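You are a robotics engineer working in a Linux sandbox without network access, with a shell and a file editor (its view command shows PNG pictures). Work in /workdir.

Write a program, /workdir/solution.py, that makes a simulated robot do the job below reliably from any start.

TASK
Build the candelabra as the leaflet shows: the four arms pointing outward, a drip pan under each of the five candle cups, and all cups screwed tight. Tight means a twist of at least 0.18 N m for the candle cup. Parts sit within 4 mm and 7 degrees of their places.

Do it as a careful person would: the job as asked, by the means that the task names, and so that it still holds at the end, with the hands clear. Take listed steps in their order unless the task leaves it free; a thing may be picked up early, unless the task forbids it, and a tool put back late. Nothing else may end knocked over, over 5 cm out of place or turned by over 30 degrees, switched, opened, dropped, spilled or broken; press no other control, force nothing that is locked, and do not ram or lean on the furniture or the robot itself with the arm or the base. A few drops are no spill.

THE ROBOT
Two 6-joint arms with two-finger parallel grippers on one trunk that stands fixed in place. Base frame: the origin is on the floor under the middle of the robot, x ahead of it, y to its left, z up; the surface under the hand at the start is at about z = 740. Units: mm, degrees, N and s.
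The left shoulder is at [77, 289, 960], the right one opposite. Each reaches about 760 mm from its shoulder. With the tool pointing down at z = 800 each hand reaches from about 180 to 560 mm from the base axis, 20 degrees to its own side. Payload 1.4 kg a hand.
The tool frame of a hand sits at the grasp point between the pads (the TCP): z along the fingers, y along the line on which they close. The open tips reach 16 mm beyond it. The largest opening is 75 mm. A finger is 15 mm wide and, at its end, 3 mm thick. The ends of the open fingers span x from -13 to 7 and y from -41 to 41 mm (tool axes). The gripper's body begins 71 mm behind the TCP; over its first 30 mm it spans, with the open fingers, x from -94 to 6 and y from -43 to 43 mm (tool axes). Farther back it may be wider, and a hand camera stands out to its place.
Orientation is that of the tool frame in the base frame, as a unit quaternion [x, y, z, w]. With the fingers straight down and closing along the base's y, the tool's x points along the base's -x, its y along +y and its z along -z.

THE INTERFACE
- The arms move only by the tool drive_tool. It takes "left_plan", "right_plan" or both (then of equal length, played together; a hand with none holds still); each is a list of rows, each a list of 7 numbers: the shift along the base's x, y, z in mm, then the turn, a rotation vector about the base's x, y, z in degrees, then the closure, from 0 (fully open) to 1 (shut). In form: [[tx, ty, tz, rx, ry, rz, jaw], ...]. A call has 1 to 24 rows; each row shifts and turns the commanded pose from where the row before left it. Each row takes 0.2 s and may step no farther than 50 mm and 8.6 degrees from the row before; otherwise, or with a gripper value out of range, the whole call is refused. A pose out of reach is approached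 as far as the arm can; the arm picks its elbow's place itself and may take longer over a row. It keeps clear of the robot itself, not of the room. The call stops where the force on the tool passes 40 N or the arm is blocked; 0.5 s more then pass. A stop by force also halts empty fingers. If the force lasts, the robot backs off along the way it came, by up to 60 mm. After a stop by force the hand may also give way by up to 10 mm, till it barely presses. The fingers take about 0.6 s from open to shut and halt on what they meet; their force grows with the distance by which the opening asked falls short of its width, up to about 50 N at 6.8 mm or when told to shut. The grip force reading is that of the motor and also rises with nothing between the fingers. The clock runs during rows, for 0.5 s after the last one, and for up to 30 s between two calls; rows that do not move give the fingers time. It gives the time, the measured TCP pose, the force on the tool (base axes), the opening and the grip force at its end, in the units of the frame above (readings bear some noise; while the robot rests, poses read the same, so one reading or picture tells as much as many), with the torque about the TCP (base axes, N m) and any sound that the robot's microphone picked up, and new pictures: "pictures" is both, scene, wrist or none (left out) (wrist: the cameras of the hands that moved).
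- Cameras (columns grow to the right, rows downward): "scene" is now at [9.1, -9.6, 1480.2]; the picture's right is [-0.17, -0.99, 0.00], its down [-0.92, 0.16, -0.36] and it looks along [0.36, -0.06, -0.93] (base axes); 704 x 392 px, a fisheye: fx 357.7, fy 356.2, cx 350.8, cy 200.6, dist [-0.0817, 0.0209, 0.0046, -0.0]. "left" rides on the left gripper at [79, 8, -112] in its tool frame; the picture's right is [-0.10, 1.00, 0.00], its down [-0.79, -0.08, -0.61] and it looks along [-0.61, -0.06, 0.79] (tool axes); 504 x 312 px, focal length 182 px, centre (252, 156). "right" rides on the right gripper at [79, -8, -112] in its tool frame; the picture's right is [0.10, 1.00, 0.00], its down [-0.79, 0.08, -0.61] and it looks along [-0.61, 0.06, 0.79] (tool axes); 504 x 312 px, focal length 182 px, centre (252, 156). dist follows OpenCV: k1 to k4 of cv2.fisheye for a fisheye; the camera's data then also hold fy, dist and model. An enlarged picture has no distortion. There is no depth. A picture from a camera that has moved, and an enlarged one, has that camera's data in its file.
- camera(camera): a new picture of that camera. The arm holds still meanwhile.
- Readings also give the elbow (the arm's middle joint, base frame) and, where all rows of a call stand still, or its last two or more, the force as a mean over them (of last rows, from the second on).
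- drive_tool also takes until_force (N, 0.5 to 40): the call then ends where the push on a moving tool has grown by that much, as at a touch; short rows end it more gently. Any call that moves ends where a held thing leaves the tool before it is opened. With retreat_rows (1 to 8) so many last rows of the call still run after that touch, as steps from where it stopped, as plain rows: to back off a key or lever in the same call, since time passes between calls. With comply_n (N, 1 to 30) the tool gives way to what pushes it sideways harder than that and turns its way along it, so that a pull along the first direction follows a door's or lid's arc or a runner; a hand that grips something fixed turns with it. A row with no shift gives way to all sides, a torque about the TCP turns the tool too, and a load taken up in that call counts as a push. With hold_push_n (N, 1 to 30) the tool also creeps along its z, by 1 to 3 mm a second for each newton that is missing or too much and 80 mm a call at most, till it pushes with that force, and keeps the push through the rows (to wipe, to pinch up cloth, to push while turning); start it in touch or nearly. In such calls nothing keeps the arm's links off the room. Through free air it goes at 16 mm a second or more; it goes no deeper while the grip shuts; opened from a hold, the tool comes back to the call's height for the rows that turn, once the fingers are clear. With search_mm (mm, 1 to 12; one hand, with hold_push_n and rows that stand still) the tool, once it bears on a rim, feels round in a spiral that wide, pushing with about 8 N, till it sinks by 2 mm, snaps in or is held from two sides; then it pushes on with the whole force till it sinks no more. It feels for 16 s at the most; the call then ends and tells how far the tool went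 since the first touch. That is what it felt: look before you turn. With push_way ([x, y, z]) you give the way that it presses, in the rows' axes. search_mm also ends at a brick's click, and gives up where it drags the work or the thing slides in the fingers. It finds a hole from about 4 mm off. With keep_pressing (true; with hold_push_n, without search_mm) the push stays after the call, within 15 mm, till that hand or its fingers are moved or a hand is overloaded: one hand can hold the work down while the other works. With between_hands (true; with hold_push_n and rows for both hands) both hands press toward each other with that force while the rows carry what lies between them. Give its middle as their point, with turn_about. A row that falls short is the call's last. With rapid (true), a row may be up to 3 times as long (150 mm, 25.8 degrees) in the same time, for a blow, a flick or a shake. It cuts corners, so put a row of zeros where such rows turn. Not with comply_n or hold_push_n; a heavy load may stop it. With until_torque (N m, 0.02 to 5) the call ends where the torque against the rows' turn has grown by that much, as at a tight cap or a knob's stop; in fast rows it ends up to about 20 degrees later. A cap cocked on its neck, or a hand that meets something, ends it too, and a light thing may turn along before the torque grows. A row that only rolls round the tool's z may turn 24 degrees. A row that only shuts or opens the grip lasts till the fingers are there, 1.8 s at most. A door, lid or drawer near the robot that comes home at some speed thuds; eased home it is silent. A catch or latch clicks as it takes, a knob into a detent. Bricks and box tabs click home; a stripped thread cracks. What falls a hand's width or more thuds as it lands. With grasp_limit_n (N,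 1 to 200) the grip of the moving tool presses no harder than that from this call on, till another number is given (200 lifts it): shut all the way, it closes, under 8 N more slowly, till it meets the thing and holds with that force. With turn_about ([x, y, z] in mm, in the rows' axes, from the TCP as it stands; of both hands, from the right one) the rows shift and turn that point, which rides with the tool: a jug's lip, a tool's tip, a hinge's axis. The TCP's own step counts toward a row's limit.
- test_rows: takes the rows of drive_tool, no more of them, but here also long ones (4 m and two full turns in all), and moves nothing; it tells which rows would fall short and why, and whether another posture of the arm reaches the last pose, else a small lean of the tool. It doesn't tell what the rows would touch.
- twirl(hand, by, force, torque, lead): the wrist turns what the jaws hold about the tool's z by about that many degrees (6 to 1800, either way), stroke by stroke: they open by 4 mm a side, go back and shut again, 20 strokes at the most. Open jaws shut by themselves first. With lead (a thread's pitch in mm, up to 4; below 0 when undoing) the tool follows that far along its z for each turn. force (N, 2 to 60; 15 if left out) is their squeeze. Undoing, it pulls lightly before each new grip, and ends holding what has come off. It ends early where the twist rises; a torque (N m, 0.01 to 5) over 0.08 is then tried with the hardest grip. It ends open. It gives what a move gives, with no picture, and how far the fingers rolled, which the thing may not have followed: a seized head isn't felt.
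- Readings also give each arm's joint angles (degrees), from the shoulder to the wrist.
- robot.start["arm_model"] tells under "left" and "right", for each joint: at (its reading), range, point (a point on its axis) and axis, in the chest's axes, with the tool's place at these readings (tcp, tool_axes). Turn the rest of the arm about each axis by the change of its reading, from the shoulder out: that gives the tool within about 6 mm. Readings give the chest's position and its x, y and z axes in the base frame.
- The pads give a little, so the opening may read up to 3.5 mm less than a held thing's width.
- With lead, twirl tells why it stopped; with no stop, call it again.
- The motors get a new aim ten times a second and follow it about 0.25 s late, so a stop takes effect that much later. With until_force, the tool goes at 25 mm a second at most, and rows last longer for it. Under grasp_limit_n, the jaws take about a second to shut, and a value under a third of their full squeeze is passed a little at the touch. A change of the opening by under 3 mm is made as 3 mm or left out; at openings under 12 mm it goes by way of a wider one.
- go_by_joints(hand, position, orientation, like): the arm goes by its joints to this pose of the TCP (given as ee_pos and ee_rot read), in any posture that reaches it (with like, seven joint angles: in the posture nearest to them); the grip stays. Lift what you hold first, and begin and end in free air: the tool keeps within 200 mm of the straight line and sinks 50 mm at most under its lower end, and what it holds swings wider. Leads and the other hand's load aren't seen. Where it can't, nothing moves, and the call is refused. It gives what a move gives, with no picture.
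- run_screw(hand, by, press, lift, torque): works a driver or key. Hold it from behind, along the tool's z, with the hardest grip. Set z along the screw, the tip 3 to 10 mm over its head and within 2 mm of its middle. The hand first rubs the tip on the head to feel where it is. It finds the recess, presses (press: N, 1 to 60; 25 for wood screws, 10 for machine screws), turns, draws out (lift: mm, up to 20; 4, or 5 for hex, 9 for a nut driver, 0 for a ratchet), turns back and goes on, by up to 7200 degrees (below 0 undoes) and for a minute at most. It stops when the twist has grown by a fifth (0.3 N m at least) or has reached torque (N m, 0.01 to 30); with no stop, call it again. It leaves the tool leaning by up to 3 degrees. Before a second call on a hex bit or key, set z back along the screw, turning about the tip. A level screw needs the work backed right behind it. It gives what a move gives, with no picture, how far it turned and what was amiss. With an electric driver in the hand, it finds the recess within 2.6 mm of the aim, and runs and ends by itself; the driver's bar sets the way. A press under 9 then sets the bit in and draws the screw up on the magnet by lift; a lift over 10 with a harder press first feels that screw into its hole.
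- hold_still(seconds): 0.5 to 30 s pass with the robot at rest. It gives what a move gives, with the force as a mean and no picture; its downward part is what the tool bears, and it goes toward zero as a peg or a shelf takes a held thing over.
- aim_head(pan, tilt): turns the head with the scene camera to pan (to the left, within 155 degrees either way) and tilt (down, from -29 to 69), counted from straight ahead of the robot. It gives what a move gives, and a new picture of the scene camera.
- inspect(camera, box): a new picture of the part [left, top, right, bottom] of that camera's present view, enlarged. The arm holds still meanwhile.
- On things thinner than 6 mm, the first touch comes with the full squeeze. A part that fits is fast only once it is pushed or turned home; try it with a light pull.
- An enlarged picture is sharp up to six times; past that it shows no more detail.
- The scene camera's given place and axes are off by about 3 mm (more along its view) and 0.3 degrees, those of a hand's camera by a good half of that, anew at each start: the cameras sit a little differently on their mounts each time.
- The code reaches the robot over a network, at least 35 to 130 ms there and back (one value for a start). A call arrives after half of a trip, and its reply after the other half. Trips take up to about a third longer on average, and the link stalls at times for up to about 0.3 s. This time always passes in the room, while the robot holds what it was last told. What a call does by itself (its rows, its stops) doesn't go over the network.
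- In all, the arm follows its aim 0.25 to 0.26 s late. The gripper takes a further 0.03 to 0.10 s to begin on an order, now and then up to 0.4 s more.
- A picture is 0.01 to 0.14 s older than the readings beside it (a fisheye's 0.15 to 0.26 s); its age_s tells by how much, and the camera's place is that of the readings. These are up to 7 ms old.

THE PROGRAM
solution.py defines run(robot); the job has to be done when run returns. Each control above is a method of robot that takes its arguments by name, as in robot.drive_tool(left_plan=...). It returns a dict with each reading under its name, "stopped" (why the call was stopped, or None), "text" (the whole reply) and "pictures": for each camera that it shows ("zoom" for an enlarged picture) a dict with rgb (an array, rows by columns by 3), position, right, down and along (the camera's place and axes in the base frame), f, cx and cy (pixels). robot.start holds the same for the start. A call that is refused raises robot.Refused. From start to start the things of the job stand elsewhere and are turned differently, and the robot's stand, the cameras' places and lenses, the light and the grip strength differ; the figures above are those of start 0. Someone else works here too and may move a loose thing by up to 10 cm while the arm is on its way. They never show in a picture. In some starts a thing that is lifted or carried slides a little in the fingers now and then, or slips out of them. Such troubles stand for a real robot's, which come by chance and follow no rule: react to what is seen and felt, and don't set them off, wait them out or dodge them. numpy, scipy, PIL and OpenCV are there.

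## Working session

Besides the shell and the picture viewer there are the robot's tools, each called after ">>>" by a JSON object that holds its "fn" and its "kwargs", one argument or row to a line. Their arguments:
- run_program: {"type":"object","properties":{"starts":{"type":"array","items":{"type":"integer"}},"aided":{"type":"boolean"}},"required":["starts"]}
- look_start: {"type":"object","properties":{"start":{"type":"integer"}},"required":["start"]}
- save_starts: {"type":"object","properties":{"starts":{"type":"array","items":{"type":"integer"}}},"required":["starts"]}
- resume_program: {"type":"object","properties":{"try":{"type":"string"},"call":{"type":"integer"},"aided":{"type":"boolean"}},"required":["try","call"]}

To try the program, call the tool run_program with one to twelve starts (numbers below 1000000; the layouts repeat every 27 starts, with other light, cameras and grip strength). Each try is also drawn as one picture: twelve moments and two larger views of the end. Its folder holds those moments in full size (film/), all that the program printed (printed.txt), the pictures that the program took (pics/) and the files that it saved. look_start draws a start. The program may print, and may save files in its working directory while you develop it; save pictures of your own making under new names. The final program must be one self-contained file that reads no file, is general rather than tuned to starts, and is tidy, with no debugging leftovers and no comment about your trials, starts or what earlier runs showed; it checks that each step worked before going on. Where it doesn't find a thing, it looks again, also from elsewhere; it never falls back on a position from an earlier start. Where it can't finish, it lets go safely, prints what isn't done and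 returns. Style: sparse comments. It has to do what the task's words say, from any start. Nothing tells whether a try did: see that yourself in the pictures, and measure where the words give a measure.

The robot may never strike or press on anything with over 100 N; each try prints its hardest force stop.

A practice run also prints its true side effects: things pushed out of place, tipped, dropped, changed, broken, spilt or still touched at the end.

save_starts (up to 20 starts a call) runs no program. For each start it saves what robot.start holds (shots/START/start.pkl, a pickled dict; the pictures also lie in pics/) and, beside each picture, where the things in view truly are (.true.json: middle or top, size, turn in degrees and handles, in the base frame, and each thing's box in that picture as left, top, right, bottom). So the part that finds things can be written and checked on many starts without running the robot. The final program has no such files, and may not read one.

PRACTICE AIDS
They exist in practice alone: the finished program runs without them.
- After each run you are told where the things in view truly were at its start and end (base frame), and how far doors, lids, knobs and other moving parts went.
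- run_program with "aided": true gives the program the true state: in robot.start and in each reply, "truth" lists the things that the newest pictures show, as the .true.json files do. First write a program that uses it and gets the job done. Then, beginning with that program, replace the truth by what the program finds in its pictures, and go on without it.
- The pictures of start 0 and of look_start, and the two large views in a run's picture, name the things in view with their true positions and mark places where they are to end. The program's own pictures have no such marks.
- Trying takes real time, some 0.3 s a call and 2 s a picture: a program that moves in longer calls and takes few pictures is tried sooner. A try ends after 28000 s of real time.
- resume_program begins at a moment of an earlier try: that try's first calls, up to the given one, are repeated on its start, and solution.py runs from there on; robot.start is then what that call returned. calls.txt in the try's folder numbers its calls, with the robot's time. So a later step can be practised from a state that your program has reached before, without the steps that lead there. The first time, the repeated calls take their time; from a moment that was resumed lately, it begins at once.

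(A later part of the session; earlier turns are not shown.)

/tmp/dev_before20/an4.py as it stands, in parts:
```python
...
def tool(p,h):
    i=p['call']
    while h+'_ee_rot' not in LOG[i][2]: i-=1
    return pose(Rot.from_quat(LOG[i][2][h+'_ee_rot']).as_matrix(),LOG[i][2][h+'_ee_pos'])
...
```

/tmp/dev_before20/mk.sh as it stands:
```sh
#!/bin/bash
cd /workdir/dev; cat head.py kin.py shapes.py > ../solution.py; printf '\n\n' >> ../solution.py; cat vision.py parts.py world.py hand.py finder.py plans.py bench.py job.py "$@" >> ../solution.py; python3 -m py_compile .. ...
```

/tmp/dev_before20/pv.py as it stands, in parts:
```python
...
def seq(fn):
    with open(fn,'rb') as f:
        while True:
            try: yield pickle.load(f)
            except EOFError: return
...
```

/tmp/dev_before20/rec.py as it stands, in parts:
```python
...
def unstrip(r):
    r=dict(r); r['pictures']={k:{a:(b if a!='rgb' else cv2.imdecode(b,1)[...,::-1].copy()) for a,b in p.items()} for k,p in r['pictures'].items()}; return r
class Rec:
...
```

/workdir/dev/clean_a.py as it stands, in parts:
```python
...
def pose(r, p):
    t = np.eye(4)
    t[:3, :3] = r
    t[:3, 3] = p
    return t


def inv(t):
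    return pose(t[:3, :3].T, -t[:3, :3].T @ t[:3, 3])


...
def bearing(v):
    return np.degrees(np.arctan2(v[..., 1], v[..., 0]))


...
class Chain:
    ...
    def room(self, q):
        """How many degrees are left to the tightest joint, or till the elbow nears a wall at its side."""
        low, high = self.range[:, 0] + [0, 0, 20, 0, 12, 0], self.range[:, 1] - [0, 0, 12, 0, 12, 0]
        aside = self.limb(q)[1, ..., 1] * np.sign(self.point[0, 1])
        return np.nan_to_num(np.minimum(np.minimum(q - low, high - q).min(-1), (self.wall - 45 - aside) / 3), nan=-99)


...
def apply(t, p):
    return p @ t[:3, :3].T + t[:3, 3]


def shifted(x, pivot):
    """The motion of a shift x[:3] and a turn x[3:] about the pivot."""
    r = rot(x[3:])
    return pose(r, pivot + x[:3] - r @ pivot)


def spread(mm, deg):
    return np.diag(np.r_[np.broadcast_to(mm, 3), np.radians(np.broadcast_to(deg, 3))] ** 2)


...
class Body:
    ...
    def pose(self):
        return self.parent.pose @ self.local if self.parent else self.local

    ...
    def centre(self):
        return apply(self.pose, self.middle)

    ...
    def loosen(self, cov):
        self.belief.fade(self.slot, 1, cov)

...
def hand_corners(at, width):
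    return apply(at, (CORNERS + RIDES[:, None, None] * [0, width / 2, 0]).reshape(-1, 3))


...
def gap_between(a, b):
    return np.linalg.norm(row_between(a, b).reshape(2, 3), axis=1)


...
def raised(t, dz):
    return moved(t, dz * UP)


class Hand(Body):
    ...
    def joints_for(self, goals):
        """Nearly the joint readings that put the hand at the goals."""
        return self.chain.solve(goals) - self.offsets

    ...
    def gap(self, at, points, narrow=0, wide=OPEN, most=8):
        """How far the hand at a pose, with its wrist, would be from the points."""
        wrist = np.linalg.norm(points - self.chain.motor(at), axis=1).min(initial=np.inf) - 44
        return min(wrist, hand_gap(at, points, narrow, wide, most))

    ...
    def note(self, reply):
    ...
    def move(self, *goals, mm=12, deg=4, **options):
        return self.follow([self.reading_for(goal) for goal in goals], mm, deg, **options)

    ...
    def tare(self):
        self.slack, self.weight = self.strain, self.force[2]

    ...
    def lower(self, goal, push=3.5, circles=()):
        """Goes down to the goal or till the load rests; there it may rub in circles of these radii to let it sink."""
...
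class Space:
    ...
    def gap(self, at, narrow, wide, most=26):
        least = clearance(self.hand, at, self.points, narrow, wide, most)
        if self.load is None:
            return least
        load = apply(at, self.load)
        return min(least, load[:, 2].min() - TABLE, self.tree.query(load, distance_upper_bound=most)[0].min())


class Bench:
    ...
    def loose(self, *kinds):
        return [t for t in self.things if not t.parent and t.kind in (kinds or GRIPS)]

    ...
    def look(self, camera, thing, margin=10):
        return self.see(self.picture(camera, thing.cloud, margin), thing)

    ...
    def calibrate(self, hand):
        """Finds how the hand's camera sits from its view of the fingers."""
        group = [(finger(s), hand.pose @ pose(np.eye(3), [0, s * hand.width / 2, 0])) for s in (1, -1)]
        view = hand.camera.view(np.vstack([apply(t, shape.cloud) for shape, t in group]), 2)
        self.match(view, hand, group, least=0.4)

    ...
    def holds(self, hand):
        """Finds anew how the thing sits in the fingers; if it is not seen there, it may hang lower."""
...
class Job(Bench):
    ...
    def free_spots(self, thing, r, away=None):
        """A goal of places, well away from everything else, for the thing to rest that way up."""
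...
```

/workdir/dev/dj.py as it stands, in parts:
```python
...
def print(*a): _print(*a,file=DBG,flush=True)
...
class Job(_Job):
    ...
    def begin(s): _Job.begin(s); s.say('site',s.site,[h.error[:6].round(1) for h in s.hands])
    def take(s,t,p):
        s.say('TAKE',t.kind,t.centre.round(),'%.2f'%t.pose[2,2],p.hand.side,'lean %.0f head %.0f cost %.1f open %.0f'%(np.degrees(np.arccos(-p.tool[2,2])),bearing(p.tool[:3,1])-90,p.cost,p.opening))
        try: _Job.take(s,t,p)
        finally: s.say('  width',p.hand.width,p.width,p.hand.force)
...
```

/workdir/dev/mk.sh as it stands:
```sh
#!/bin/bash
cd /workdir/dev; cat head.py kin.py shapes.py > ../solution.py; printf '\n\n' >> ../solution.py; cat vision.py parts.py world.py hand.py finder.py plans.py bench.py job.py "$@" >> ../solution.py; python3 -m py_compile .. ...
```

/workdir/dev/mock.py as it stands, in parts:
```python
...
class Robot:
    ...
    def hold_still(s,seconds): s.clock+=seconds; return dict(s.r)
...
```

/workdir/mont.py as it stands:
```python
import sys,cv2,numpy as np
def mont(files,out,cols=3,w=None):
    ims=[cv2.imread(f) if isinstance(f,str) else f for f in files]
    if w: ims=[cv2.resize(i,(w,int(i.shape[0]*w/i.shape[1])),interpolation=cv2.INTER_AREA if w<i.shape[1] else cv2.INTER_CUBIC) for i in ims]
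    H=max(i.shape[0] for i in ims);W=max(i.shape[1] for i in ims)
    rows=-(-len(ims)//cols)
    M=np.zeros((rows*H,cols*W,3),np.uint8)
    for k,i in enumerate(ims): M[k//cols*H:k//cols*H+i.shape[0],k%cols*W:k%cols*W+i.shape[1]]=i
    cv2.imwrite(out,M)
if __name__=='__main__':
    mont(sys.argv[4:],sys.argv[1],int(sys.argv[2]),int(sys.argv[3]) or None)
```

```bash
cd /workdir/dev; cat parts.py; cat t_rack.py; cat /tmp/t.py; cat dj.py; cat rec.py; cat /tmp/rk.py; cat lg.py
```

```text
PROFILES = {
    "foot": [(0, 0), (57.9, 0), (57.9, 4.5), (54.5, 7.4), (46.4, 14), (30, 18), (16.3, 23.4), (10.6, 28.1), (13, 29.1),
             (13.9, 34), (2.82, 34), (2.82, 178.6), (1.95, 180), (0, 180)],
    "stem": [(4.5, 0), (12, 0), (12, 3), (8.4, 5.5), (14, 13.4), (15.2, 17.1), (14.6, 21), (13.6, 26.5), (8.5, 36.3),
             (8.8, 38), (10.9, 41.9), (11, 45), (3.3, 45), (3.3, 1.2), (4.5, 0)],
    "bead": [(4, 0), (10, 0), (16.2, 3.3), (17.5, 5.3), (17.5, 12.7), (16.2, 14.7), (10, 18), (3.3, 18), (3.3, 0.9), (4, 0)],
    "hub": [(3.3, 0), (22.7, 0), (22.9, 2.5), (23.15, 4.3), (23.15, 21.7), (22.9, 23.5), (22.7, 26), (3.3, 26), (3.3, 0)],
    "neck": [(4.5, 0), (19.5, 0), (19.5, 2.9), (9.5, 7.6), (9.2, 10.6), (11.1, 16.5), (10.7, 19), (7.1, 28.5), (9, 33),
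             (9, 36), (3.3, 36), (3.3, 1), (4.5, 0)],
    "pan": [(4.5, 0), (13.5, 0), (22.9, 4), (24, 12.7), (22.1, 12.7), (20.7, 4.7), (3.4, 4.7), (3.4, 0.8), (4.5, 0)],
    "cup": [(0, 11), (3.2, 11), (3.2, 1.2), (4.1, 0), (9, 0), (9, 2.7), (8, 5.6), (12.9, 13.3), (13, 28.2), (14.3, 30.7),
            (14.5, 33), (10.7, 33), (10.1, 15.4), (0, 15.4)],
}
SOCKET, STUD = 14.4, 62.3
FINIAL = [(0, 0), (2.9, 0), (4.1, 4), (2.1, 9.1), (3, 16.8), (7.9, 25.9), (8, 33.8), (7, 36.4), (8.5, 40), (2.86, 40),
          (2.86, 50.5), (2, 52), (0, 52)]
SCROLL = [(9, 28), (16.9, 27.4), (22.4, 23.2), (29.4, 15.7), (39.2, 13.7), (47.6, 14.4), (57, 22.8)]
CURL = [(18.4, 27.8), (26.2, 32.2), (33.5, 30.7), (37.2, 27), (36, 22.5), (33.2, 21.5)]
# Sections of a finger in tool axes: z, front x, back x, inner and outer y from the pad.
FINGER = np.array([(-66, 6.3, -93, 4.2, 26), (-51, 6.3, -82, 4.2, 23), (-39, 6.3, -59.3, 3.5, 18.4), (-24, 6.6, -44.4, 2.4, 11.3),
                   (-9, 6.2, -25.7, 0.5, 6.8), (7, 6.2, -12.1, 0, 4.2), (14.4, 6, -4.5, 0, 2.8), (16, 5, -3, 0, 2.5)])


def finger(side):
    rings = np.array([[(a, side * o, z), (b, side * o, z), (b, side * i, z), (a, side * i, z)] for z, a, b, i, o in FINGER[2:-1]])
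    shape = Shape([np.concatenate([rings, rings[-1:].mean(1, keepdims=True).repeat(4, 1)])[:, ::side]], crease=60)
    shape.half[:] = 0
    return shape


def make_shapes():
    extra = {"bead": [lathe([(10.02, 17.9), (10, 18), (9, 18)])],
             "hub": [pocket(4.22, 4.22, 26, 3, SOCKET * i, SOCKET * j) for i, j in ((1, 0), (0, 1), (-1, 0), (0, -1))]}
    shapes = {kind: turned(profile, extra.get(kind, ())) for kind, profile in PROFILES.items()}
    peg = prism([(0, 0, 0), (2.9, 2.9, 0), (4, 4, 1.5), (4, 4, 24), (0, 0, 24)])
    shapes["arm"] = Shape([lathe(FINIAL, STUD, 32), peg, block(6.3, 4, 24, 31.4, 2.5), tube(SCROLL, 3.6), tube(CURL, 1.8, 12)])
    shapes["rack"] = Shape([block(50, 80, 0, 18), *(pocket(37.5, 4.5, 18, 3, 0, y) for y in (-60, -20, 20, 60))])
    shapes["rack"].cloud = np.vstack([shapes["rack"].cloud, np.mgrid[-48:49:4, -78:79:4, 18:19].reshape(3, -1).T])
    return shapes


SHAPES = make_shapes()
import os
def run(robot):
    robot=Rec(robot); j=Job(robot)
    GRIPS['arm']=[g for g in GRIPS['arm'] if g[3]>10]
    for h in j.hands: j.calibrate(h)
    j.begin()
    thing=max(j.loose('arm'),key=lambda t:t.centre[2]); rack=j.loose('rack')[0]; r0=rack.pose
    plan=j.plan(thing,[j.free_spots(thing,thing.pose[:3,:3])])[0]
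    j.take(thing,plan); hand=plan.hand; tool=hand.pose; V=int.from_bytes(os.urandom(2),'big')%len(VARIANTS); V=VARIANTS[V]
    R=thing.pose[:3,:3]; T0=thing.pose
    def at(h,b,p): return raised(shifted(np.r_[0,0,0,R@np.radians([0,b,0])],apply(T0,np.array(p,float)))@tool,h)
    F=(39,0,10); P=(0,0,2)
    def go(*w,**k):
        r=hand.move(*w,**k); print('  step',r,(inv(T0)@hand.pose@inv(tool)@T0)[:3,3].round(1),gap_between(tool,hand.pose).round(1),hand.force); return r
    def truth():
        T=robot.inspect(camera='scene',box=[0,0,350,300]).get('truth') or []
        j.holds(hand); print('  truth',[(t['centre'],t['tilt']) for t in T if 'scroll' in t['name'] and np.hypot(*(np.array(t['centre'])-thing.centre)[:2])<30],'%.3f'%thing.pose[2,2])
    dz,top=V
    for b in np.linspace(0,top,5): go(at(dz,b,F),mm=3,deg=2)
    truth()
    go(at(24,top,F),mm=5)
    hand.move(raised(tool,36),standoff(tool),mm=5)
    rack.loosen(spread([3,3,0],[0,0,3]))
    ok=j.look(hand.camera,rack)
    _print(V,'grip',(inv(T0)@tool)[:3,3].round(),'rack stayed',ok,gap_between(r0,rack.pose).round(1),'w',hand.width,'held',j.holds(hand),(inv(thing.pose)@hand.pose)[:3,3].round(),'%.3f'%thing.pose[2,2])
def run(robot):
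    robot=Rec(robot); j=Job(robot)
    for h in j.hands: j.calibrate(h)
    j.survey()
    rack=j.loose('rack')[0]
    for t in j.loose('arm'):
        if j.rack_under(t.cloud): _print(t.centre.round(1),t.pose[:3,:3].round(2).tolist(),(inv(rack.pose)@t.pose)[:3,3].round(1))
    _print([t for t in robot.last.get('truth') or [] if 'scroll' in t['name']][:4])
    dump()
import traceback
DBG=open('dbg.txt','w'); _print=builtins.print
def print(*a): _print(*a,file=DBG,flush=True)
_Job=Job
class Cap(BaseException): pass
class Job(_Job):
    def say(s,*a): print('%d t%.0f'%(s.robot.n,s.robot.clock),*a)
    def match(s,view,body,group,others=(),prior=None,least=.5):
        f=_Job.match(s,view,body,group,others,prior,least)
        print('     m',s.robot.n,view.camera.name,getattr(body,'kind','fingers')+'+'*(len(group)>1),'q%.2f n%.0f'%(f.quality,f.support),f.x[:3],np.degrees(f.x[3:]),'' if f.good else 'BAD')
        if s.robot.n>s.robot.left:
            view.im=draw(view,[(a,f.move@b) for a,b in group] if not f.good else [(a,body.pose@inv(group[0][1])@b) for a,b in group] if len(group)==1 else [(a,f.move@b) for a,b in group],others,getattr(view,'im',None),col=(0,0,255) if f.good else (255,0,255)) if not f.good or len(group)>1 else (setattr(view,'at',view.camera.pose) or draw(view,[(body.shape,body.pose)],others,getattr(view,'im',None)))
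            cv2.imwrite('v%04d.jpg'%s.robot.n,view.im,[1,85])
        return f
    def persist(s,step,*a):
        def f(*a):
            if len(s.notes)>11 or s.robot.n>2100 or time.time()-T0>6500: raise Cap()
            try: return step(*a)
            except (Failed,s.robot.Refused) as e: s.say('TROUBLE',str(e)[:200],[f.name for f in traceback.extract_tb(e.__traceback__)][1:]); s.notes.append('%d %s'%(s.robot.n,str(e)[:40])); raise
        return _Job.persist(s,f,*a)
    notes=[]
    def recover(s):
        try: _Job.recover(s)
        except Failed as e: s.say('TROUBLE in recover',e,[f.name for f in traceback.extract_tb(e.__traceback__)][1:]); raise
    def take_stock(s,v):
        _Job.take_stock(s,v); s.say('stock',[(t.kind,*t.centre.round().astype(int).tolist(),round(float(t.pose[2,2]),2)) for t in s.things if not t.parent])
    def begin(s): _Job.begin(s); s.say('site',s.site,[h.error[:6].round(1) for h in s.hands])
    def take(s,t,p):
        s.say('TAKE',t.kind,t.centre.round(),'%.2f'%t.pose[2,2],p.hand.side,'lean %.0f head %.0f cost %.1f open %.0f'%(np.degrees(np.arccos(-p.tool[2,2])),bearing(p.tool[:3,1])-90,p.cost,p.opening))
        try: _Job.take(s,t,p)
        finally: s.say('  width',p.hand.width,p.width,p.hand.force)
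    def rematch(s,v,t):
        a=t.pose; _Job.rematch(s,v,t); s.say('  rematch',t.kind,gap_between(a,t.pose))
    def travel(s,h,g,*a):
        print('     travel',h.side,g[:3,3].round()); _Job.travel(s,h,g,*a)
    def retire(s,h,p):
        if gap_between(h.pose,p)[0]>20: print('     post',h.side,(p[:3,3]-s.site).round())
        _Job.retire(s,h,p)
    def shove(s,t):
        s.say('SHOVE',t.kind,t.centre.round(),'%.2f'%t.pose[2,2]); return _Job.shove(s,t)
    def better_pose(s,v,t,tries):
        b=_Job.better_pose(s,v,t,tries); print('     better',t.kind,gap_between(b[0],t.pose) if b else None); return b
    def pick(s,t,p):
        if s.rack_under(t.cloud): s.say('RACKED',t.kind)
        _Job.pick(s,t,p)
    def confirm(s,seat): s.say('CONFIRM',seat.kind); _Job.confirm(s,seat)
    def put_down(s,h,g): s.say('PUT',h.held.kind); _Job.put_down(s,h,g)
    def measure(s,h,seat,t,d):
        o=_Job.measure(s,h,seat,t,d); c=s.relative(t,seat.parent,t.pose[:3,3])[1]
        s.say('  measure',np.array(o) if o else None,seat.pose[:3,:3]@(inv(seat.pose)@t.pose)[:3,3],'sd',np.sqrt(np.diag(c)[:3]),'F',h.force,'w',h.width); return o
    def insert(s,h,seat):
        s.say('INSERT',seat.kind,seat.pose[:3,3].round()); h.seat=seat
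        try: return _Job.insert(s,h,seat)
        finally: s.say('  inserted',np.array(seat.offset(h.held)),h.force); h.seat=None
    def stroke(s,c):
        h,T=_Job.stroke(s,c); s.say('SCREW',h.side,'lean %.0f span %.0f'%(np.degrees(np.arccos(-T[0][2,2])),gap_between(T[0],T[1])[1]*(len(T)-1))); return h,T
    def skew(s,h,a):
        k=_Job.skew(s,h,a); T=s.robot.last.get('truth') or []; hub=[t['yaw'] for t in T if 'hub' in t['name']]
        s.say('  SKEW %.1f'%k,['%.1f%s'%(bearing(t.pose[:3,0]),'*'*(t is a)) for t in s.work() if t.kind=='arm'],'true',hub,[t['yaw'] for t in T if 'scrolled' in t['name']]); return k
    def drive(s,h,rows,height,brace):
        r=_Job.drive(s,h,rows,height,brace); s.say('  drive',r,'h %.1f'%height); return r
    def tighten(s,*a):
        r=_Job.tighten(s,*a); s.say('  twist %.2f'%r); return r
    def hangs(s,seat):
        r=_Job.hangs(s,seat); s.say('HANGS',r,np.array(seat.offset(seat.thing))); return r
    def build(s):
        try: _Job.build(s)
        except Failed: raise
        except Exception: print(traceback.format_exc()); _print('CRASH'); raise
_play=Hand.play
def play(s,rows,**k):
    if len(rows)==17 and not k and getattr(s,'seat',None): print('     CIRCLE')
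    r=_play(s,rows,**k); seat=getattr(s,'seat',None)
    print('     p',s.robot.n,s.side[0],len(rows),s.pose[:3,3].round(1),'st',s.strain.round(1),'F',s.force,'T',s.torque[2],'w',s.width,'el %.0f'%s.q[2],*(['off',seat.pose[:3,:3]@(inv(seat.pose)@s.held.pose)[:3,3]] if seat and s.held else []))
    return r
Hand.play=play
_run=run
def run(robot):
    robot=Rec(robot)
    try: _run(robot)
    except Cap: print('CAP'); _print('CAP')
    except Exception: print(traceback.format_exc()); _print('CRASH')
    finally:
        dump(); _print('calls',robot.n,'clock %.0f'%robot.clock,len(Job.notes),'troubles')


import pickle, time, json, builtins
TM=[]; T0=time.time(); REPLAY=None
def seq(fn):
    with open(fn,'rb') as f:
        while True:
            try: yield pickle.load(f)
            except EOFError: return
def strip(r):
    r=dict(r); r['pictures']={k:{a:(b if a!='rgb' else cv2.imencode('.png',b[...,::-1])[1]) for a,b in p.items()} for k,p in (r.get('pictures') or {}).items()}; return r
def unstrip(r):
    r=dict(r); r['pictures']={k:{a:(b if a!='rgb' else cv2.imdecode(b,1)[...,::-1].copy()) for a,b in p.items()} for k,p in r['pictures'].items()}; return r
class Rec:
    def __init__(s,robot):
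        s.r=robot; s.Refused=robot.Refused; s.n=0; s.clock=0; s.f=open('log.seq','wb'); s.left=0; s.start=robot.start
        if REPLAY: s.old=seq('/workdir/runs/%s/log.seq'%REPLAY[0]); s.left=REPLAY[1]; s.start=unstrip(next(s.old)[2])
        pickle.dump(('start',{},strip(s.start)),s.f)
    def __getattr__(s,name):
        def g(**kw):
            t0=time.time(); c0=s.clock
            if s.n<s.left:
                e=next(s.old); r=unstrip(e[2]); assert e[0]==name,(s.n,name,e[0])
            else: r=getattr(s.r,name)(**kw); TM.append((name,time.time()-t0,r.get('clock',c0)-c0))
            s.n+=1; s.clock=r.get('clock',s.clock); s.last=r; pickle.dump((name,kw,strip(r)),s.f); s.f.flush()
            if r.get('stopped'): print('   STOP',s.n,name,r['stopped'][:150])
            if 'heard' in r: print('   HEARD',s.n,r['heard'])
            return r
        return g
def dump():
    print('real %.0f cpu %.0f'%(time.time()-T0,time.process_time()),{n:(sum(a==n for a,_,_ in TM),round(sum(b for a,b,_ in TM if a==n)),round(sum(c for a,_,c in TM if a==n))) for n in {a for a,_,_ in TM}})
np.set_printoptions(suppress=True,precision=2,linewidth=170)
def draw(view,group,others=(),im=None,k=1.0,col=(0,0,255)):
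    if im is None: im=cv2.resize(view.rgb[...,::-1],None,fx=k,fy=k,interpolation=cv2.INTER_CUBIC)
    p,d,l=view.edges(group,others)
    for a,b in zip(view.project(p-d*l[:,None]*.25),view.project(p+d*l[:,None]*.25)):
        cv2.line(im,tuple(int(v) for v in ((a+.5)*k-.5)*16),tuple(int(v) for v in ((b+.5)*k-.5)*16),col,1,cv2.LINE_AA,4)
    return im
import sys; sys.path.insert(0,'/workdir/dev')
from lg import *
use('hand','finder','plans','bench','job')
class Rp:
    Refused=KeyError
    def __init__(s,run):
        s.it=seq(f'/workdir/runs/{run}/log.seq'); s.start=unstrip(next(s.it)[2]); s.truth=None
    def __getattr__(s,n):
        def g(**k):
            e=next(s.it); assert e[0]==n,(e[0],n)
            if e[0]=='aim_head': s.truth=e[2].get('truth')
            return unstrip(e[2])
        return g
def first(run):
    r=Rp(run); j=Job(r)
    for h in j.hands: j.calibrate(h)
    j.survey(); return j,r
if __name__=='__main__':
  for run in sys.argv[1:]:
    j,r=first(run); rack=j.loose('rack')[0]
    for t in r.truth:
        if 'scroll' in t['name'] and t['centre'][2]>768:
            P=pose(rz(t['yaw']),t['centre'])@pose(np.eye(3),-SHAPES['arm'].middle)
            L=inv(rack.pose)@P
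            print(run,'rack',rack.centre.round(),bearing(rack.pose[:3,0]).round(),'peg',L[:3,3].round(1),'finial',apply(L,np.array([STUD,0,0])).round(1),'yaw',bearing(L[:3,0]).round(),t['tilt'],t['centre'])
from pv import *
def load(run):
    fn=f'/tmp/{run}.pkl'
    if not os.path.exists(fn): pickle.dump([(a,b,{k:v for k,v in c.items() if k!='pictures'}) for a,b,c in seq(f'/workdir/runs/{run}/log.seq')],open(fn,'wb'))
    return pickle.load(open(fn,'rb'))
if __name__=='__main__':
    L=load(sys.argv[1])
    for i in range(int(sys.argv[2]),int(sys.argv[3])+1):
        n,kw,r=L[i]
        if n=='drive_tool':
            s='left' if 'left_plan' in kw else 'right'; P=np.array(kw[s+'_plan'])
            print(i,s[0],len(P),P.sum(0)[:6].round(1),r[s+'_ee_pos'],np.array(r[s+'_joint angles'])[JOINTS],r[s+'_ft_force'],r[s+'_gripper_width'],r['stopped'] or '',{k:v for k,v in r.items() if not k.startswith(('left','right','chest','head','clock','text','truth','stopped'))} or '')
        else: print(i,n,kw)
```

```bash
cd /workdir/dev; cat > /tmp/t.py <<'EOF'
def run(robot):
    robot=Rec(robot); j=Job(robot)
    for h in j.hands: j.calibrate(h)
    j.begin()
    thing=max(j.loose('arm'),key=lambda t:t.centre[2]); rack=j.loose('rack')[0]; r0=rack.pose
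    plan=j.plan(thing,[j.free_spots(thing,thing.pose[:3,:3])])[0]
    j.take(thing,plan); hand=plan.hand; tool=hand.pose
    def truth(tag):
        v=robot.camera(camera=hand.side); T=v.get('truth') or []
        a=[t for t in T if 'scroll' in t['name'] and np.hypot(*(np.array(t['centre'])-thing.centre)[:2])<30]; r=[t for t in T if 'rack' in t['name']]
        _print(tag,'t%.0f'%robot.clock,'dz %.0f'%(hand.pose[2,3]-tool[2,3]),[(t['centre'],t.get('tilt'),t.get('yaw')) for t in a+r],'Fz %.1f'%hand.force[2])
    _print('rack',r0[:3,3].round(),bearing(r0[:3,0]).round(),'peg',(inv(r0)@thing.pose)[:3,3].round(1),hand.side)
    truth('grip')
    hand.move(raised(tool,20),mm=5); truth('up')
    for k in range(2):
        hand.note(robot.hold_still(seconds=12)); truth('hold')
    for k in range(4):
        hand.tare(); hand.lower(tool); 
        if k in (0,3): truth('down')
        hand.move(raised(tool,20),mm=5); truth('up')
    hand.move(raised(tool,36),mm=5); truth('high')
    hand.move(raised(tool,20),mm=5); hand.tare(); hand.lower(tool)
EOF
./mk.sh rec.py dj.py /tmp/t.py; grep -n "truth" rec.py dj.py | head; python3 /tmp/rk.py 2>&1 | head; ls /workdir/runs | tail -20
```

```text
dj.py:58:        k=_Job.skew(s,h,a); T=s.robot.last.get('truth') or []; hub=[t['yaw'] for t in T if 'hub' in t['name']]
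031_start39
031_start66
031_start93
032_start12
032_start39
032_start66
032_start93
033_start123
033_start20
033_start21
033_start22
033_start228
033_start23
033_start24
033_start25
033_start26
033_start87
033_start88
033_start89
034_start24
```

>>> {"fn": "run_program", "kwargs": {
  "starts": [24,12,20],
  "aided": true
}}

```text
start 24: the program ran to its end; ended at 106 s after 92 calls; force stops 0; side effects: cb arm1 is still touched; picture: runs/035_start24/film.png
truly, at the start (base frame, mm): candelabra foot middle [468.0, 17.0, 830.0], turned -93.0 degrees; chased stem middle [585.0, 207.0, 762.0], turned 91.0 degrees; blue bead middle [661.0, 282.0, 749.0], turned -59.0 degrees; arm hub middle [403.0, 451.0, 753.0], turned -89.0 degrees; flanged neck middle [648.0, 201.0, 758.0], turned -114.0 degrees; scrolled arm middle [354.0, 101.0, 766.0], turned 88.0 degrees; drip pan middle [437.0, -109.0, 746.0], turned -60.0 degrees; scrolled arm middle [385.0, 265.0, 773.0], turned -173.0 degrees; drip pan middle [516.0, -194.0, 746.0], turned 27.0 degrees; scrolled arm middle [596.0, 67.0, 766.0], turned 77.0 degrees; drip pan middle [414.0, -260.0, 746.0], turned -13.0 degrees; scrolled arm middle [328.0, 192.0, 766.0], turned 93.0 degrees; drip pan middle [575.0, -58.0, 746.0], turned -14.0 degrees; drip pan middle [348.0, -71.0, 746.0], turned 94.0 degrees; candle cup middle [373.0, -406.0, 756.0], turned -135.0 degrees; candle cup middle [525.0, -281.0, 756.0], turned -66.0 degrees
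truly, at the end (base frame, mm): candelabra foot middle [468.0, 17.0, 830.0], turned -93.0 degrees; chased stem middle [585.0, 207.0, 762.0], turned 91.0 degrees; blue bead middle [661.0, 282.0, 749.0], turned -59.0 degrees; arm hub middle [403.0, 451.0, 753.0], turned -89.0 degrees; flanged neck middle [648.0, 201.0, 758.0], turned -114.0 degrees; scrolled arm middle [354.0, 101.0, 766.0], turned 88.0 degrees; drip pan middle [437.0, -109.0, 746.0], turned -60.0 degrees; scrolled arm middle [385.0, 266.0, 775.0], turned -173.0 degrees; drip pan middle [516.0, -194.0, 746.0], turned 27.0 degrees; scrolled arm middle [596.0, 67.0, 766.0], turned 77.0 degrees; drip pan middle [414.0, -260.0, 746.0], turned -13.0 degrees; scrolled arm middle [328.0, 192.0, 766.0], turned 93.0 degrees; drip pan middle [575.0, -58.0, 746.0], turned -14.0 degrees; drip pan middle [348.0, -71.0, 746.0], turned 94.0 degrees; candle cup middle [373.0, -406.0, 756.0], turned -135.0 degrees; candle cup middle [525.0, -281.0, 756.0], turned -66.0 degrees
rack [437. 248. 740.] 94.0 peg [24.1 20.2  7.7] left
grip t36 dz 0 [([385.0, 265.0, 773.0], 0, -173.0)] Fz 0.8
up t37 dz 17 [([382.0, 266.0, 790.0], 1, -173.0)] Fz -3.8
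hold t50 dz 18 [([382.0, 266.0, 790.0], 1, -173.0)] Fz -2.4
hold t63 dz 18 [([383.0, 266.0, 791.0], 1, -173.0)] Fz -2.6
down t70 dz 0 [([386.0, 265.0, 774.0], 0, -173.0)] Fz 10.0
up t71 dz 15 [([385.0, 265.0, 788.0], 0, -174.0)] Fz -1.4
up t79 dz 16 [([385.0, 265.0, 789.0], 0, -173.0)] Fz -2.3
up t88 dz 18 [([385.0, 264.0, 790.0], 1, -173.0)] Fz -2.8
down t96 dz 1 [([386.0, 266.0, 774.0], 1, -173.0)] Fz 3.9
up t97 dz 18 [([385.0, 265.0, 790.0], 0, -173.0)] Fz -3.3
high t99 dz 37 [([385.0, 265.0, 809.0], 0, -173.0)] Fz -3.7

start 12: the program ran to its end; ended at 97 s after 89 calls; force stops 0; side effects: cb arm2 is still touched; picture: runs/035_start12/film.png
truly, at the start (base frame, mm): candelabra foot middle [480.0, 201.0, 830.0], turned -58.0 degrees; chased stem middle [292.0, 115.0, 762.0], turned -112.0 degrees; blue bead middle [526.0, 83.0, 749.0], turned 3.0 degrees; arm hub middle [307.0, 548.0, 753.0], turned -36.0 degrees; scrolled arm middle [404.0, 600.0, 766.0], turned -62.0 degrees; drip pan middle [486.0, -70.0, 746.0], turned -58.0 degrees; scrolled arm middle [357.0, 207.0, 766.0], turned -96.0 degrees; drip pan middle [351.0, 307.0, 746.0], turned 32.0 degrees; scrolled arm middle [332.0, 436.0, 773.0], turned -178.0 degrees; drip pan middle [558.0, -233.0, 746.0], turned 57.0 degrees; scrolled arm middle [497.0, 535.0, 766.0], turned -13.0 degrees; drip pan middle [395.0, 8.0, 746.0], turned 87.0 degrees; drip pan middle [269.0, -74.0, 746.0], turned 57.0 degrees; candle cup middle [462.0, 2.0, 756.0], turned -97.0 degrees; candle cup middle [335.0, -48.0, 756.0], turned 178.0 degrees; candle cup middle [369.0, -177.0, 756.0], turned -96.0 degrees
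truly, at the end (base frame, mm): candelabra foot middle [480.0, 201.0, 830.0], turned -58.0 degrees; chased stem middle [292.0, 115.0, 762.0], turned -112.0 degrees; blue bead middle [526.0, 83.0, 749.0], turned 3.0 degrees; arm hub middle [307.0, 548.0, 753.0], turned -36.0 degrees; flanged neck middle [522.0, 415.0, 758.0], turned -148.0 degrees; scrolled arm middle [404.0, 600.0, 766.0], turned -62.0 degrees; drip pan middle [486.0, -70.0, 746.0], turned -58.0 degrees; scrolled arm middle [357.0, 207.0, 766.0], turned -96.0 degrees; drip pan middle [351.0, 307.0, 746.0], turned 32.0 degrees; scrolled arm middle [333.0, 435.0, 775.0], turned -178.0 degrees; drip pan middle [558.0, -233.0, 746.0], turned 57.0 degrees; scrolled arm middle [497.0, 535.0, 766.0], turned -13.0 degrees; drip pan middle [395.0, 8.0, 746.0], turned 87.0 degrees; drip pan middle [269.0, -74.0, 746.0], turned 57.0 degrees; candle cup middle [462.0, 2.0, 756.0], turned -97.0 degrees; candle cup middle [335.0, -48.0, 756.0], turned 178.0 degrees
rack [389. 414. 740.] 96.0 peg [23.9 24.1  6.8] left
grip t31 dz 0 [([332.0, 435.0, 773.0], 0, -178.0)] Fz -0.4
up t33 dz 18 [([328.0, 434.0, 791.0], 1, -178.0)] Fz -2.5
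hold t45 dz 19 [([329.0, 434.0, 792.0], 0, -178.0)] Fz -2.0
hold t58 dz 19 [([329.0, 434.0, 792.0], 0, -178.0)] Fz -2.8
down t65 dz 1 [([333.0, 435.0, 774.0], 1, -178.0)] Fz 2.2
up t66 dz 17 [([332.0, 434.0, 790.0], 1, -178.0)] Fz -2.1
up t74 dz 17 [([332.0, 434.0, 790.0], 1, -178.0)] Fz -3.1
up t82 dz 18 [([331.0, 434.0, 790.0], 2, -178.0)] Fz -4.1
down t88 dz 2 [([333.0, 435.0, 775.0], 2, -178.0)] Fz 4.2
up t89 dz 18 [([330.0, 434.0, 790.0], 1, -178.0)] Fz -3.4
high t91 dz 36 [([332.0, 435.0, 808.0], 1, -178.0)] Fz -3.2

start 20: the program ran to its end; ended at 96 s after 86 calls; force stops 0; side effects: cb arm3 is still touched; picture: runs/035_start20/film.png
truly, at the start (base frame, mm): candelabra foot middle [465.0, -20.0, 830.0], turned 137.0 degrees; chased stem middle [622.0, 221.0, 762.0], turned -54.0 degrees; blue bead middle [558.0, 200.0, 749.0], turned 95.0 degrees; arm hub middle [299.0, 304.0, 753.0], turned -116.0 degrees; flanged neck middle [464.0, 271.0, 758.0], turned -29.0 degrees; scrolled arm middle [383.0, -190.0, 766.0], turned -47.0 degrees; drip pan middle [335.0, -417.0, 746.0], turned 162.0 degrees; scrolled arm middle [405.0, 361.0, 766.0], turned 35.0 degrees; drip pan middle [466.0, -457.0, 746.0], turned -61.0 degrees; scrolled arm middle [377.0, 271.0, 766.0], turned 61.0 degrees; drip pan middle [301.0, -206.0, 746.0], turned 166.0 degrees; scrolled arm middle [355.0, 134.0, 773.0], turned -58.0 degrees; drip pan middle [560.0, -379.0, 746.0], turned -25.0 degrees; drip pan middle [473.0, -157.0, 746.0], turned -114.0 degrees; candle cup middle [652.0, -461.0, 756.0], turned 92.0 degrees; candle cup middle [370.0, -281.0, 756.0], turned 140.0 degrees
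truly, at the end (base frame, mm): candelabra foot middle [465.0, -20.0, 830.0], turned 137.0 degrees; chased stem middle [622.0, 221.0, 762.0], turned -54.0 degrees; blue bead middle [558.0, 200.0, 749.0], turned 95.0 degrees; arm hub middle [299.0, 304.0, 753.0], turned -116.0 degrees; flanged neck middle [464.0, 271.0, 758.0], turned -29.0 degrees; scrolled arm middle [383.0, -190.0, 766.0], turned -47.0 degrees; drip pan middle [335.0, -417.0, 746.0], turned 162.0 degrees; scrolled arm middle [405.0, 361.0, 766.0], turned 35.0 degrees; scrolled arm middle [377.0, 271.0, 766.0], turned 61.0 degrees; drip pan middle [301.0, -206.0, 746.0], turned 166.0 degrees; scrolled arm middle [354.0, 134.0, 773.0], turned -58.0 degrees; drip pan middle [560.0, -379.0, 746.0], turned -25.0 degrees; drip pan middle [473.0, -157.0, 746.0], turned -114.0 degrees; candle cup middle [652.0, -461.0, 756.0], turned 92.0 degrees; candle cup middle [370.0, -281.0, 756.0], turned 140.0 degrees; candle cup middle [581.0, -155.0, 756.0], turned 154.0 degrees
rack [427. 161. 740.] 82.0 peg [-8.9 94.9  7.4] left
grip t34 dz 0 [([354.0, 134.0, 773.0], 1, -58.0)] Fz 0.2
up t36 dz 19 [([352.0, 135.0, 792.0], 1, -58.0)] Fz -1.6
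hold t48 dz 20 [([353.0, 135.0, 792.0], 1, -58.0)] Fz -1.3
hold t61 dz 20 [([353.0, 135.0, 793.0], 1, -58.0)] Fz -1.8
down t66 dz -0 [([354.0, 134.0, 773.0], 1, -58.0)] Fz -0.3
up t68 dz 19 [([354.0, 134.0, 792.0], 1, -58.0)] Fz -2.9
up t75 dz 19 [([354.0, 134.0, 792.0], 1, -58.0)] Fz -1.7
up t81 dz 20 [([354.0, 134.0, 792.0], 1, -58.0)] Fz -2.2
down t87 dz -0 [([354.0, 134.0, 773.0], 1, -58.0)] Fz 0.4
up t88 dz 18 [([354.0, 134.0, 791.0], 1, -58.0)] Fz -1.3
high t90 dz 36 [([354.0, 133.0, 809.0], 1, -58.0)] Fz -2.1
```

```bash
cd /workdir/dev; cp clean_a.py ../solution.py; python3 - <<'EOF'
from lg import *
for run in ('035_start24','035_start12','035_start20'):
    k=0
    for e in seq(f'/workdir/runs/{run}/log.seq'):
        if e[0]=='camera':
            r=unstrip(e[2]); im=list(r['pictures'].values())[0]['rgb'][...,::-1]; cv2.imwrite(f'/tmp/c_{run}_{k:02d}.png',im); k+=1
    print(run,k)
    print([t for t in (e[2].get('truth') or []) if 'rack' in t['name']])
EOF
ls /tmp/c_035_start24*; python3 /workdir/mont.py /tmp/m.png 3 504 /tmp/c_035_start24_{00,01,10}.png /tmp/c_035_start12_{00,01,10}.png /tmp/c_035_start20_{00,01,10}.png; ls /workdir/runs/035_start24/film
```

```text
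035_start24 11
[]
035_start12 11
[]
035_start20 11
[]
/tmp/c_035_start24_00.png
/tmp/c_035_start24_01.png
/tmp/c_035_start24_02.png
/tmp/c_035_start24_03.png
/tmp/c_035_start24_04.png
/tmp/c_035_start24_05.png
/tmp/c_035_start24_06.png
/tmp/c_035_start24_07.png
/tmp/c_035_start24_08.png
/tmp/c_035_start24_09.png
/tmp/c_035_start24_10.png
00_0s.png
01_7s.png
02_20s.png
03_25s.png
04_37s.png
05_50s.png
06_69s.png
07_74s.png
08_85s.png
09_90s.png
10_102s.png
11_106s.png
```

View /tmp/m.png

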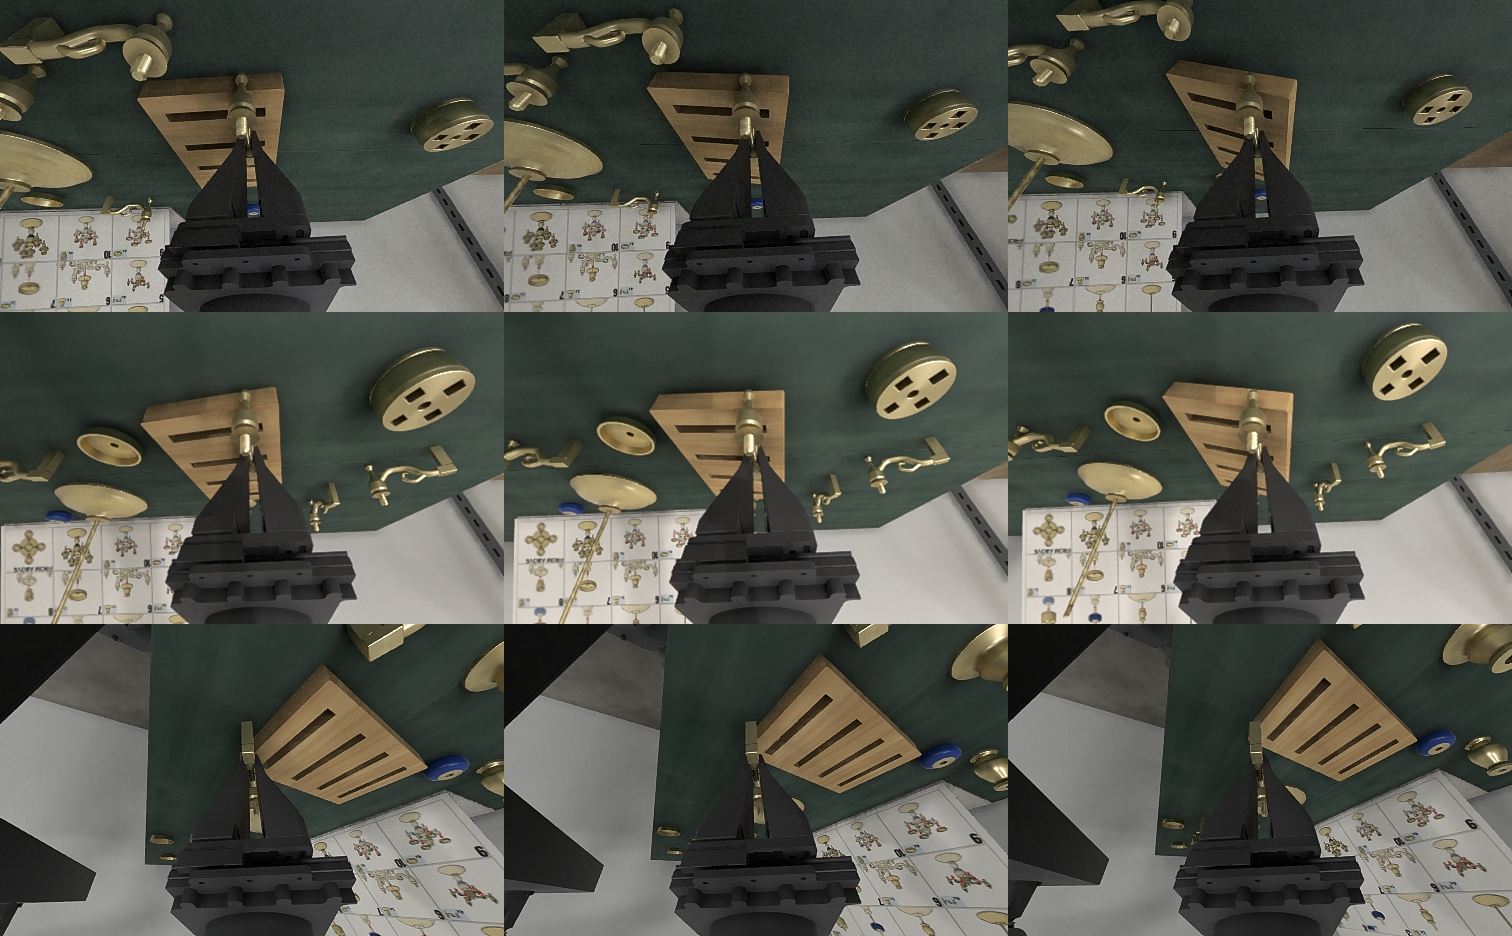

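```bash
cd /workdir/dev; cat > /tmp/t.py <<'EOF'
import os
def run(robot):
    robot=Rec(robot); j=Job(robot)
    for h in j.hands: j.calibrate(h)
    j.begin()
    thing=max(j.loose('arm'),key=lambda t:t.centre[2]); rack=j.loose('rack')[0]; r0=rack.pose
    plan=j.plan(thing,[j.free_spots(thing,thing.pose[:3,:3])])[0]
    j.take(thing,plan); hand=plan.hand; tool=hand.pose; T0=thing.pose
    def truth(tag):
        v=robot.camera(camera=hand.side); T=v.get('truth') or []
        a=[t for t in T if 'scroll' in t['name'] and np.hypot(*(np.array(t['centre'])-thing.centre)[:2])<40]
        _print(tag,'dz %.0f'%(hand.pose[2,3]-tool[2,3]),[(t['centre'],t.get('tilt'),t.get('yaw')) for t in a],'F',hand.force,'w',hand.width)
    pivot=apply(T0,np.array([39,0,13.7]))
    def at(deg,h=0): return raised(shifted(np.r_[0,0,0,np.radians(deg)*T0[:3,0]],pivot)@tool,h)
    pts=np.vstack([j.fixtures,*(t.cloud for t in j.things if t not in (thing,rack))])
    most={}
    for s in (1,-1):
        fine=[hand.chain.room(hand.joints_for(at(s*d)))>3 and hand.gap(at(s*d),pts,7,7)>4 for d in range(0,71,5)]
        most[s]=5*(np.argmin(fine+[False])-1)
    _print('most',most,'grip',(inv(T0)@tool)[:3,3].round(),'lean',np.degrees(np.arccos(-tool[2,2])).round(),'tips z',apply(inv(T0),hand_corners(tool,7))[:,2].min().round(1),'xrack',(T0[:3,1]@r0[:3,0]).round(1))
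    s=max(most,key=lambda s:min(most[s],55)+os.urandom(1)[0]/256); top=min(most[s],55)
    for a,b in ((0,30),(30,45),(45,top)):
        if b>a and b<=top:
            r=hand.move(*(at(s*d) for d in np.linspace(a,b,4)[1:]),mm=4,deg=3); truth('roll %d %s'%(s*b,r))
    hand.move(at(s*top,18),mm=4); truth('up')
    hand.move(*(at(s*d,20) for d in np.linspace(top,0,6)),mm=6,deg=5); truth('back')
    hand.move(raised(tool,36),mm=5)
    rack.loosen(spread([3,3,0],[0,0,3]))
    ok=j.look(hand.camera,rack); truth('high')
    _print('rack stayed',ok,gap_between(r0,rack.pose).round(1),'held',j.holds(hand))
EOF
./mk.sh rec.py dj.py /tmp/t.py
```

```text
(no output)
```

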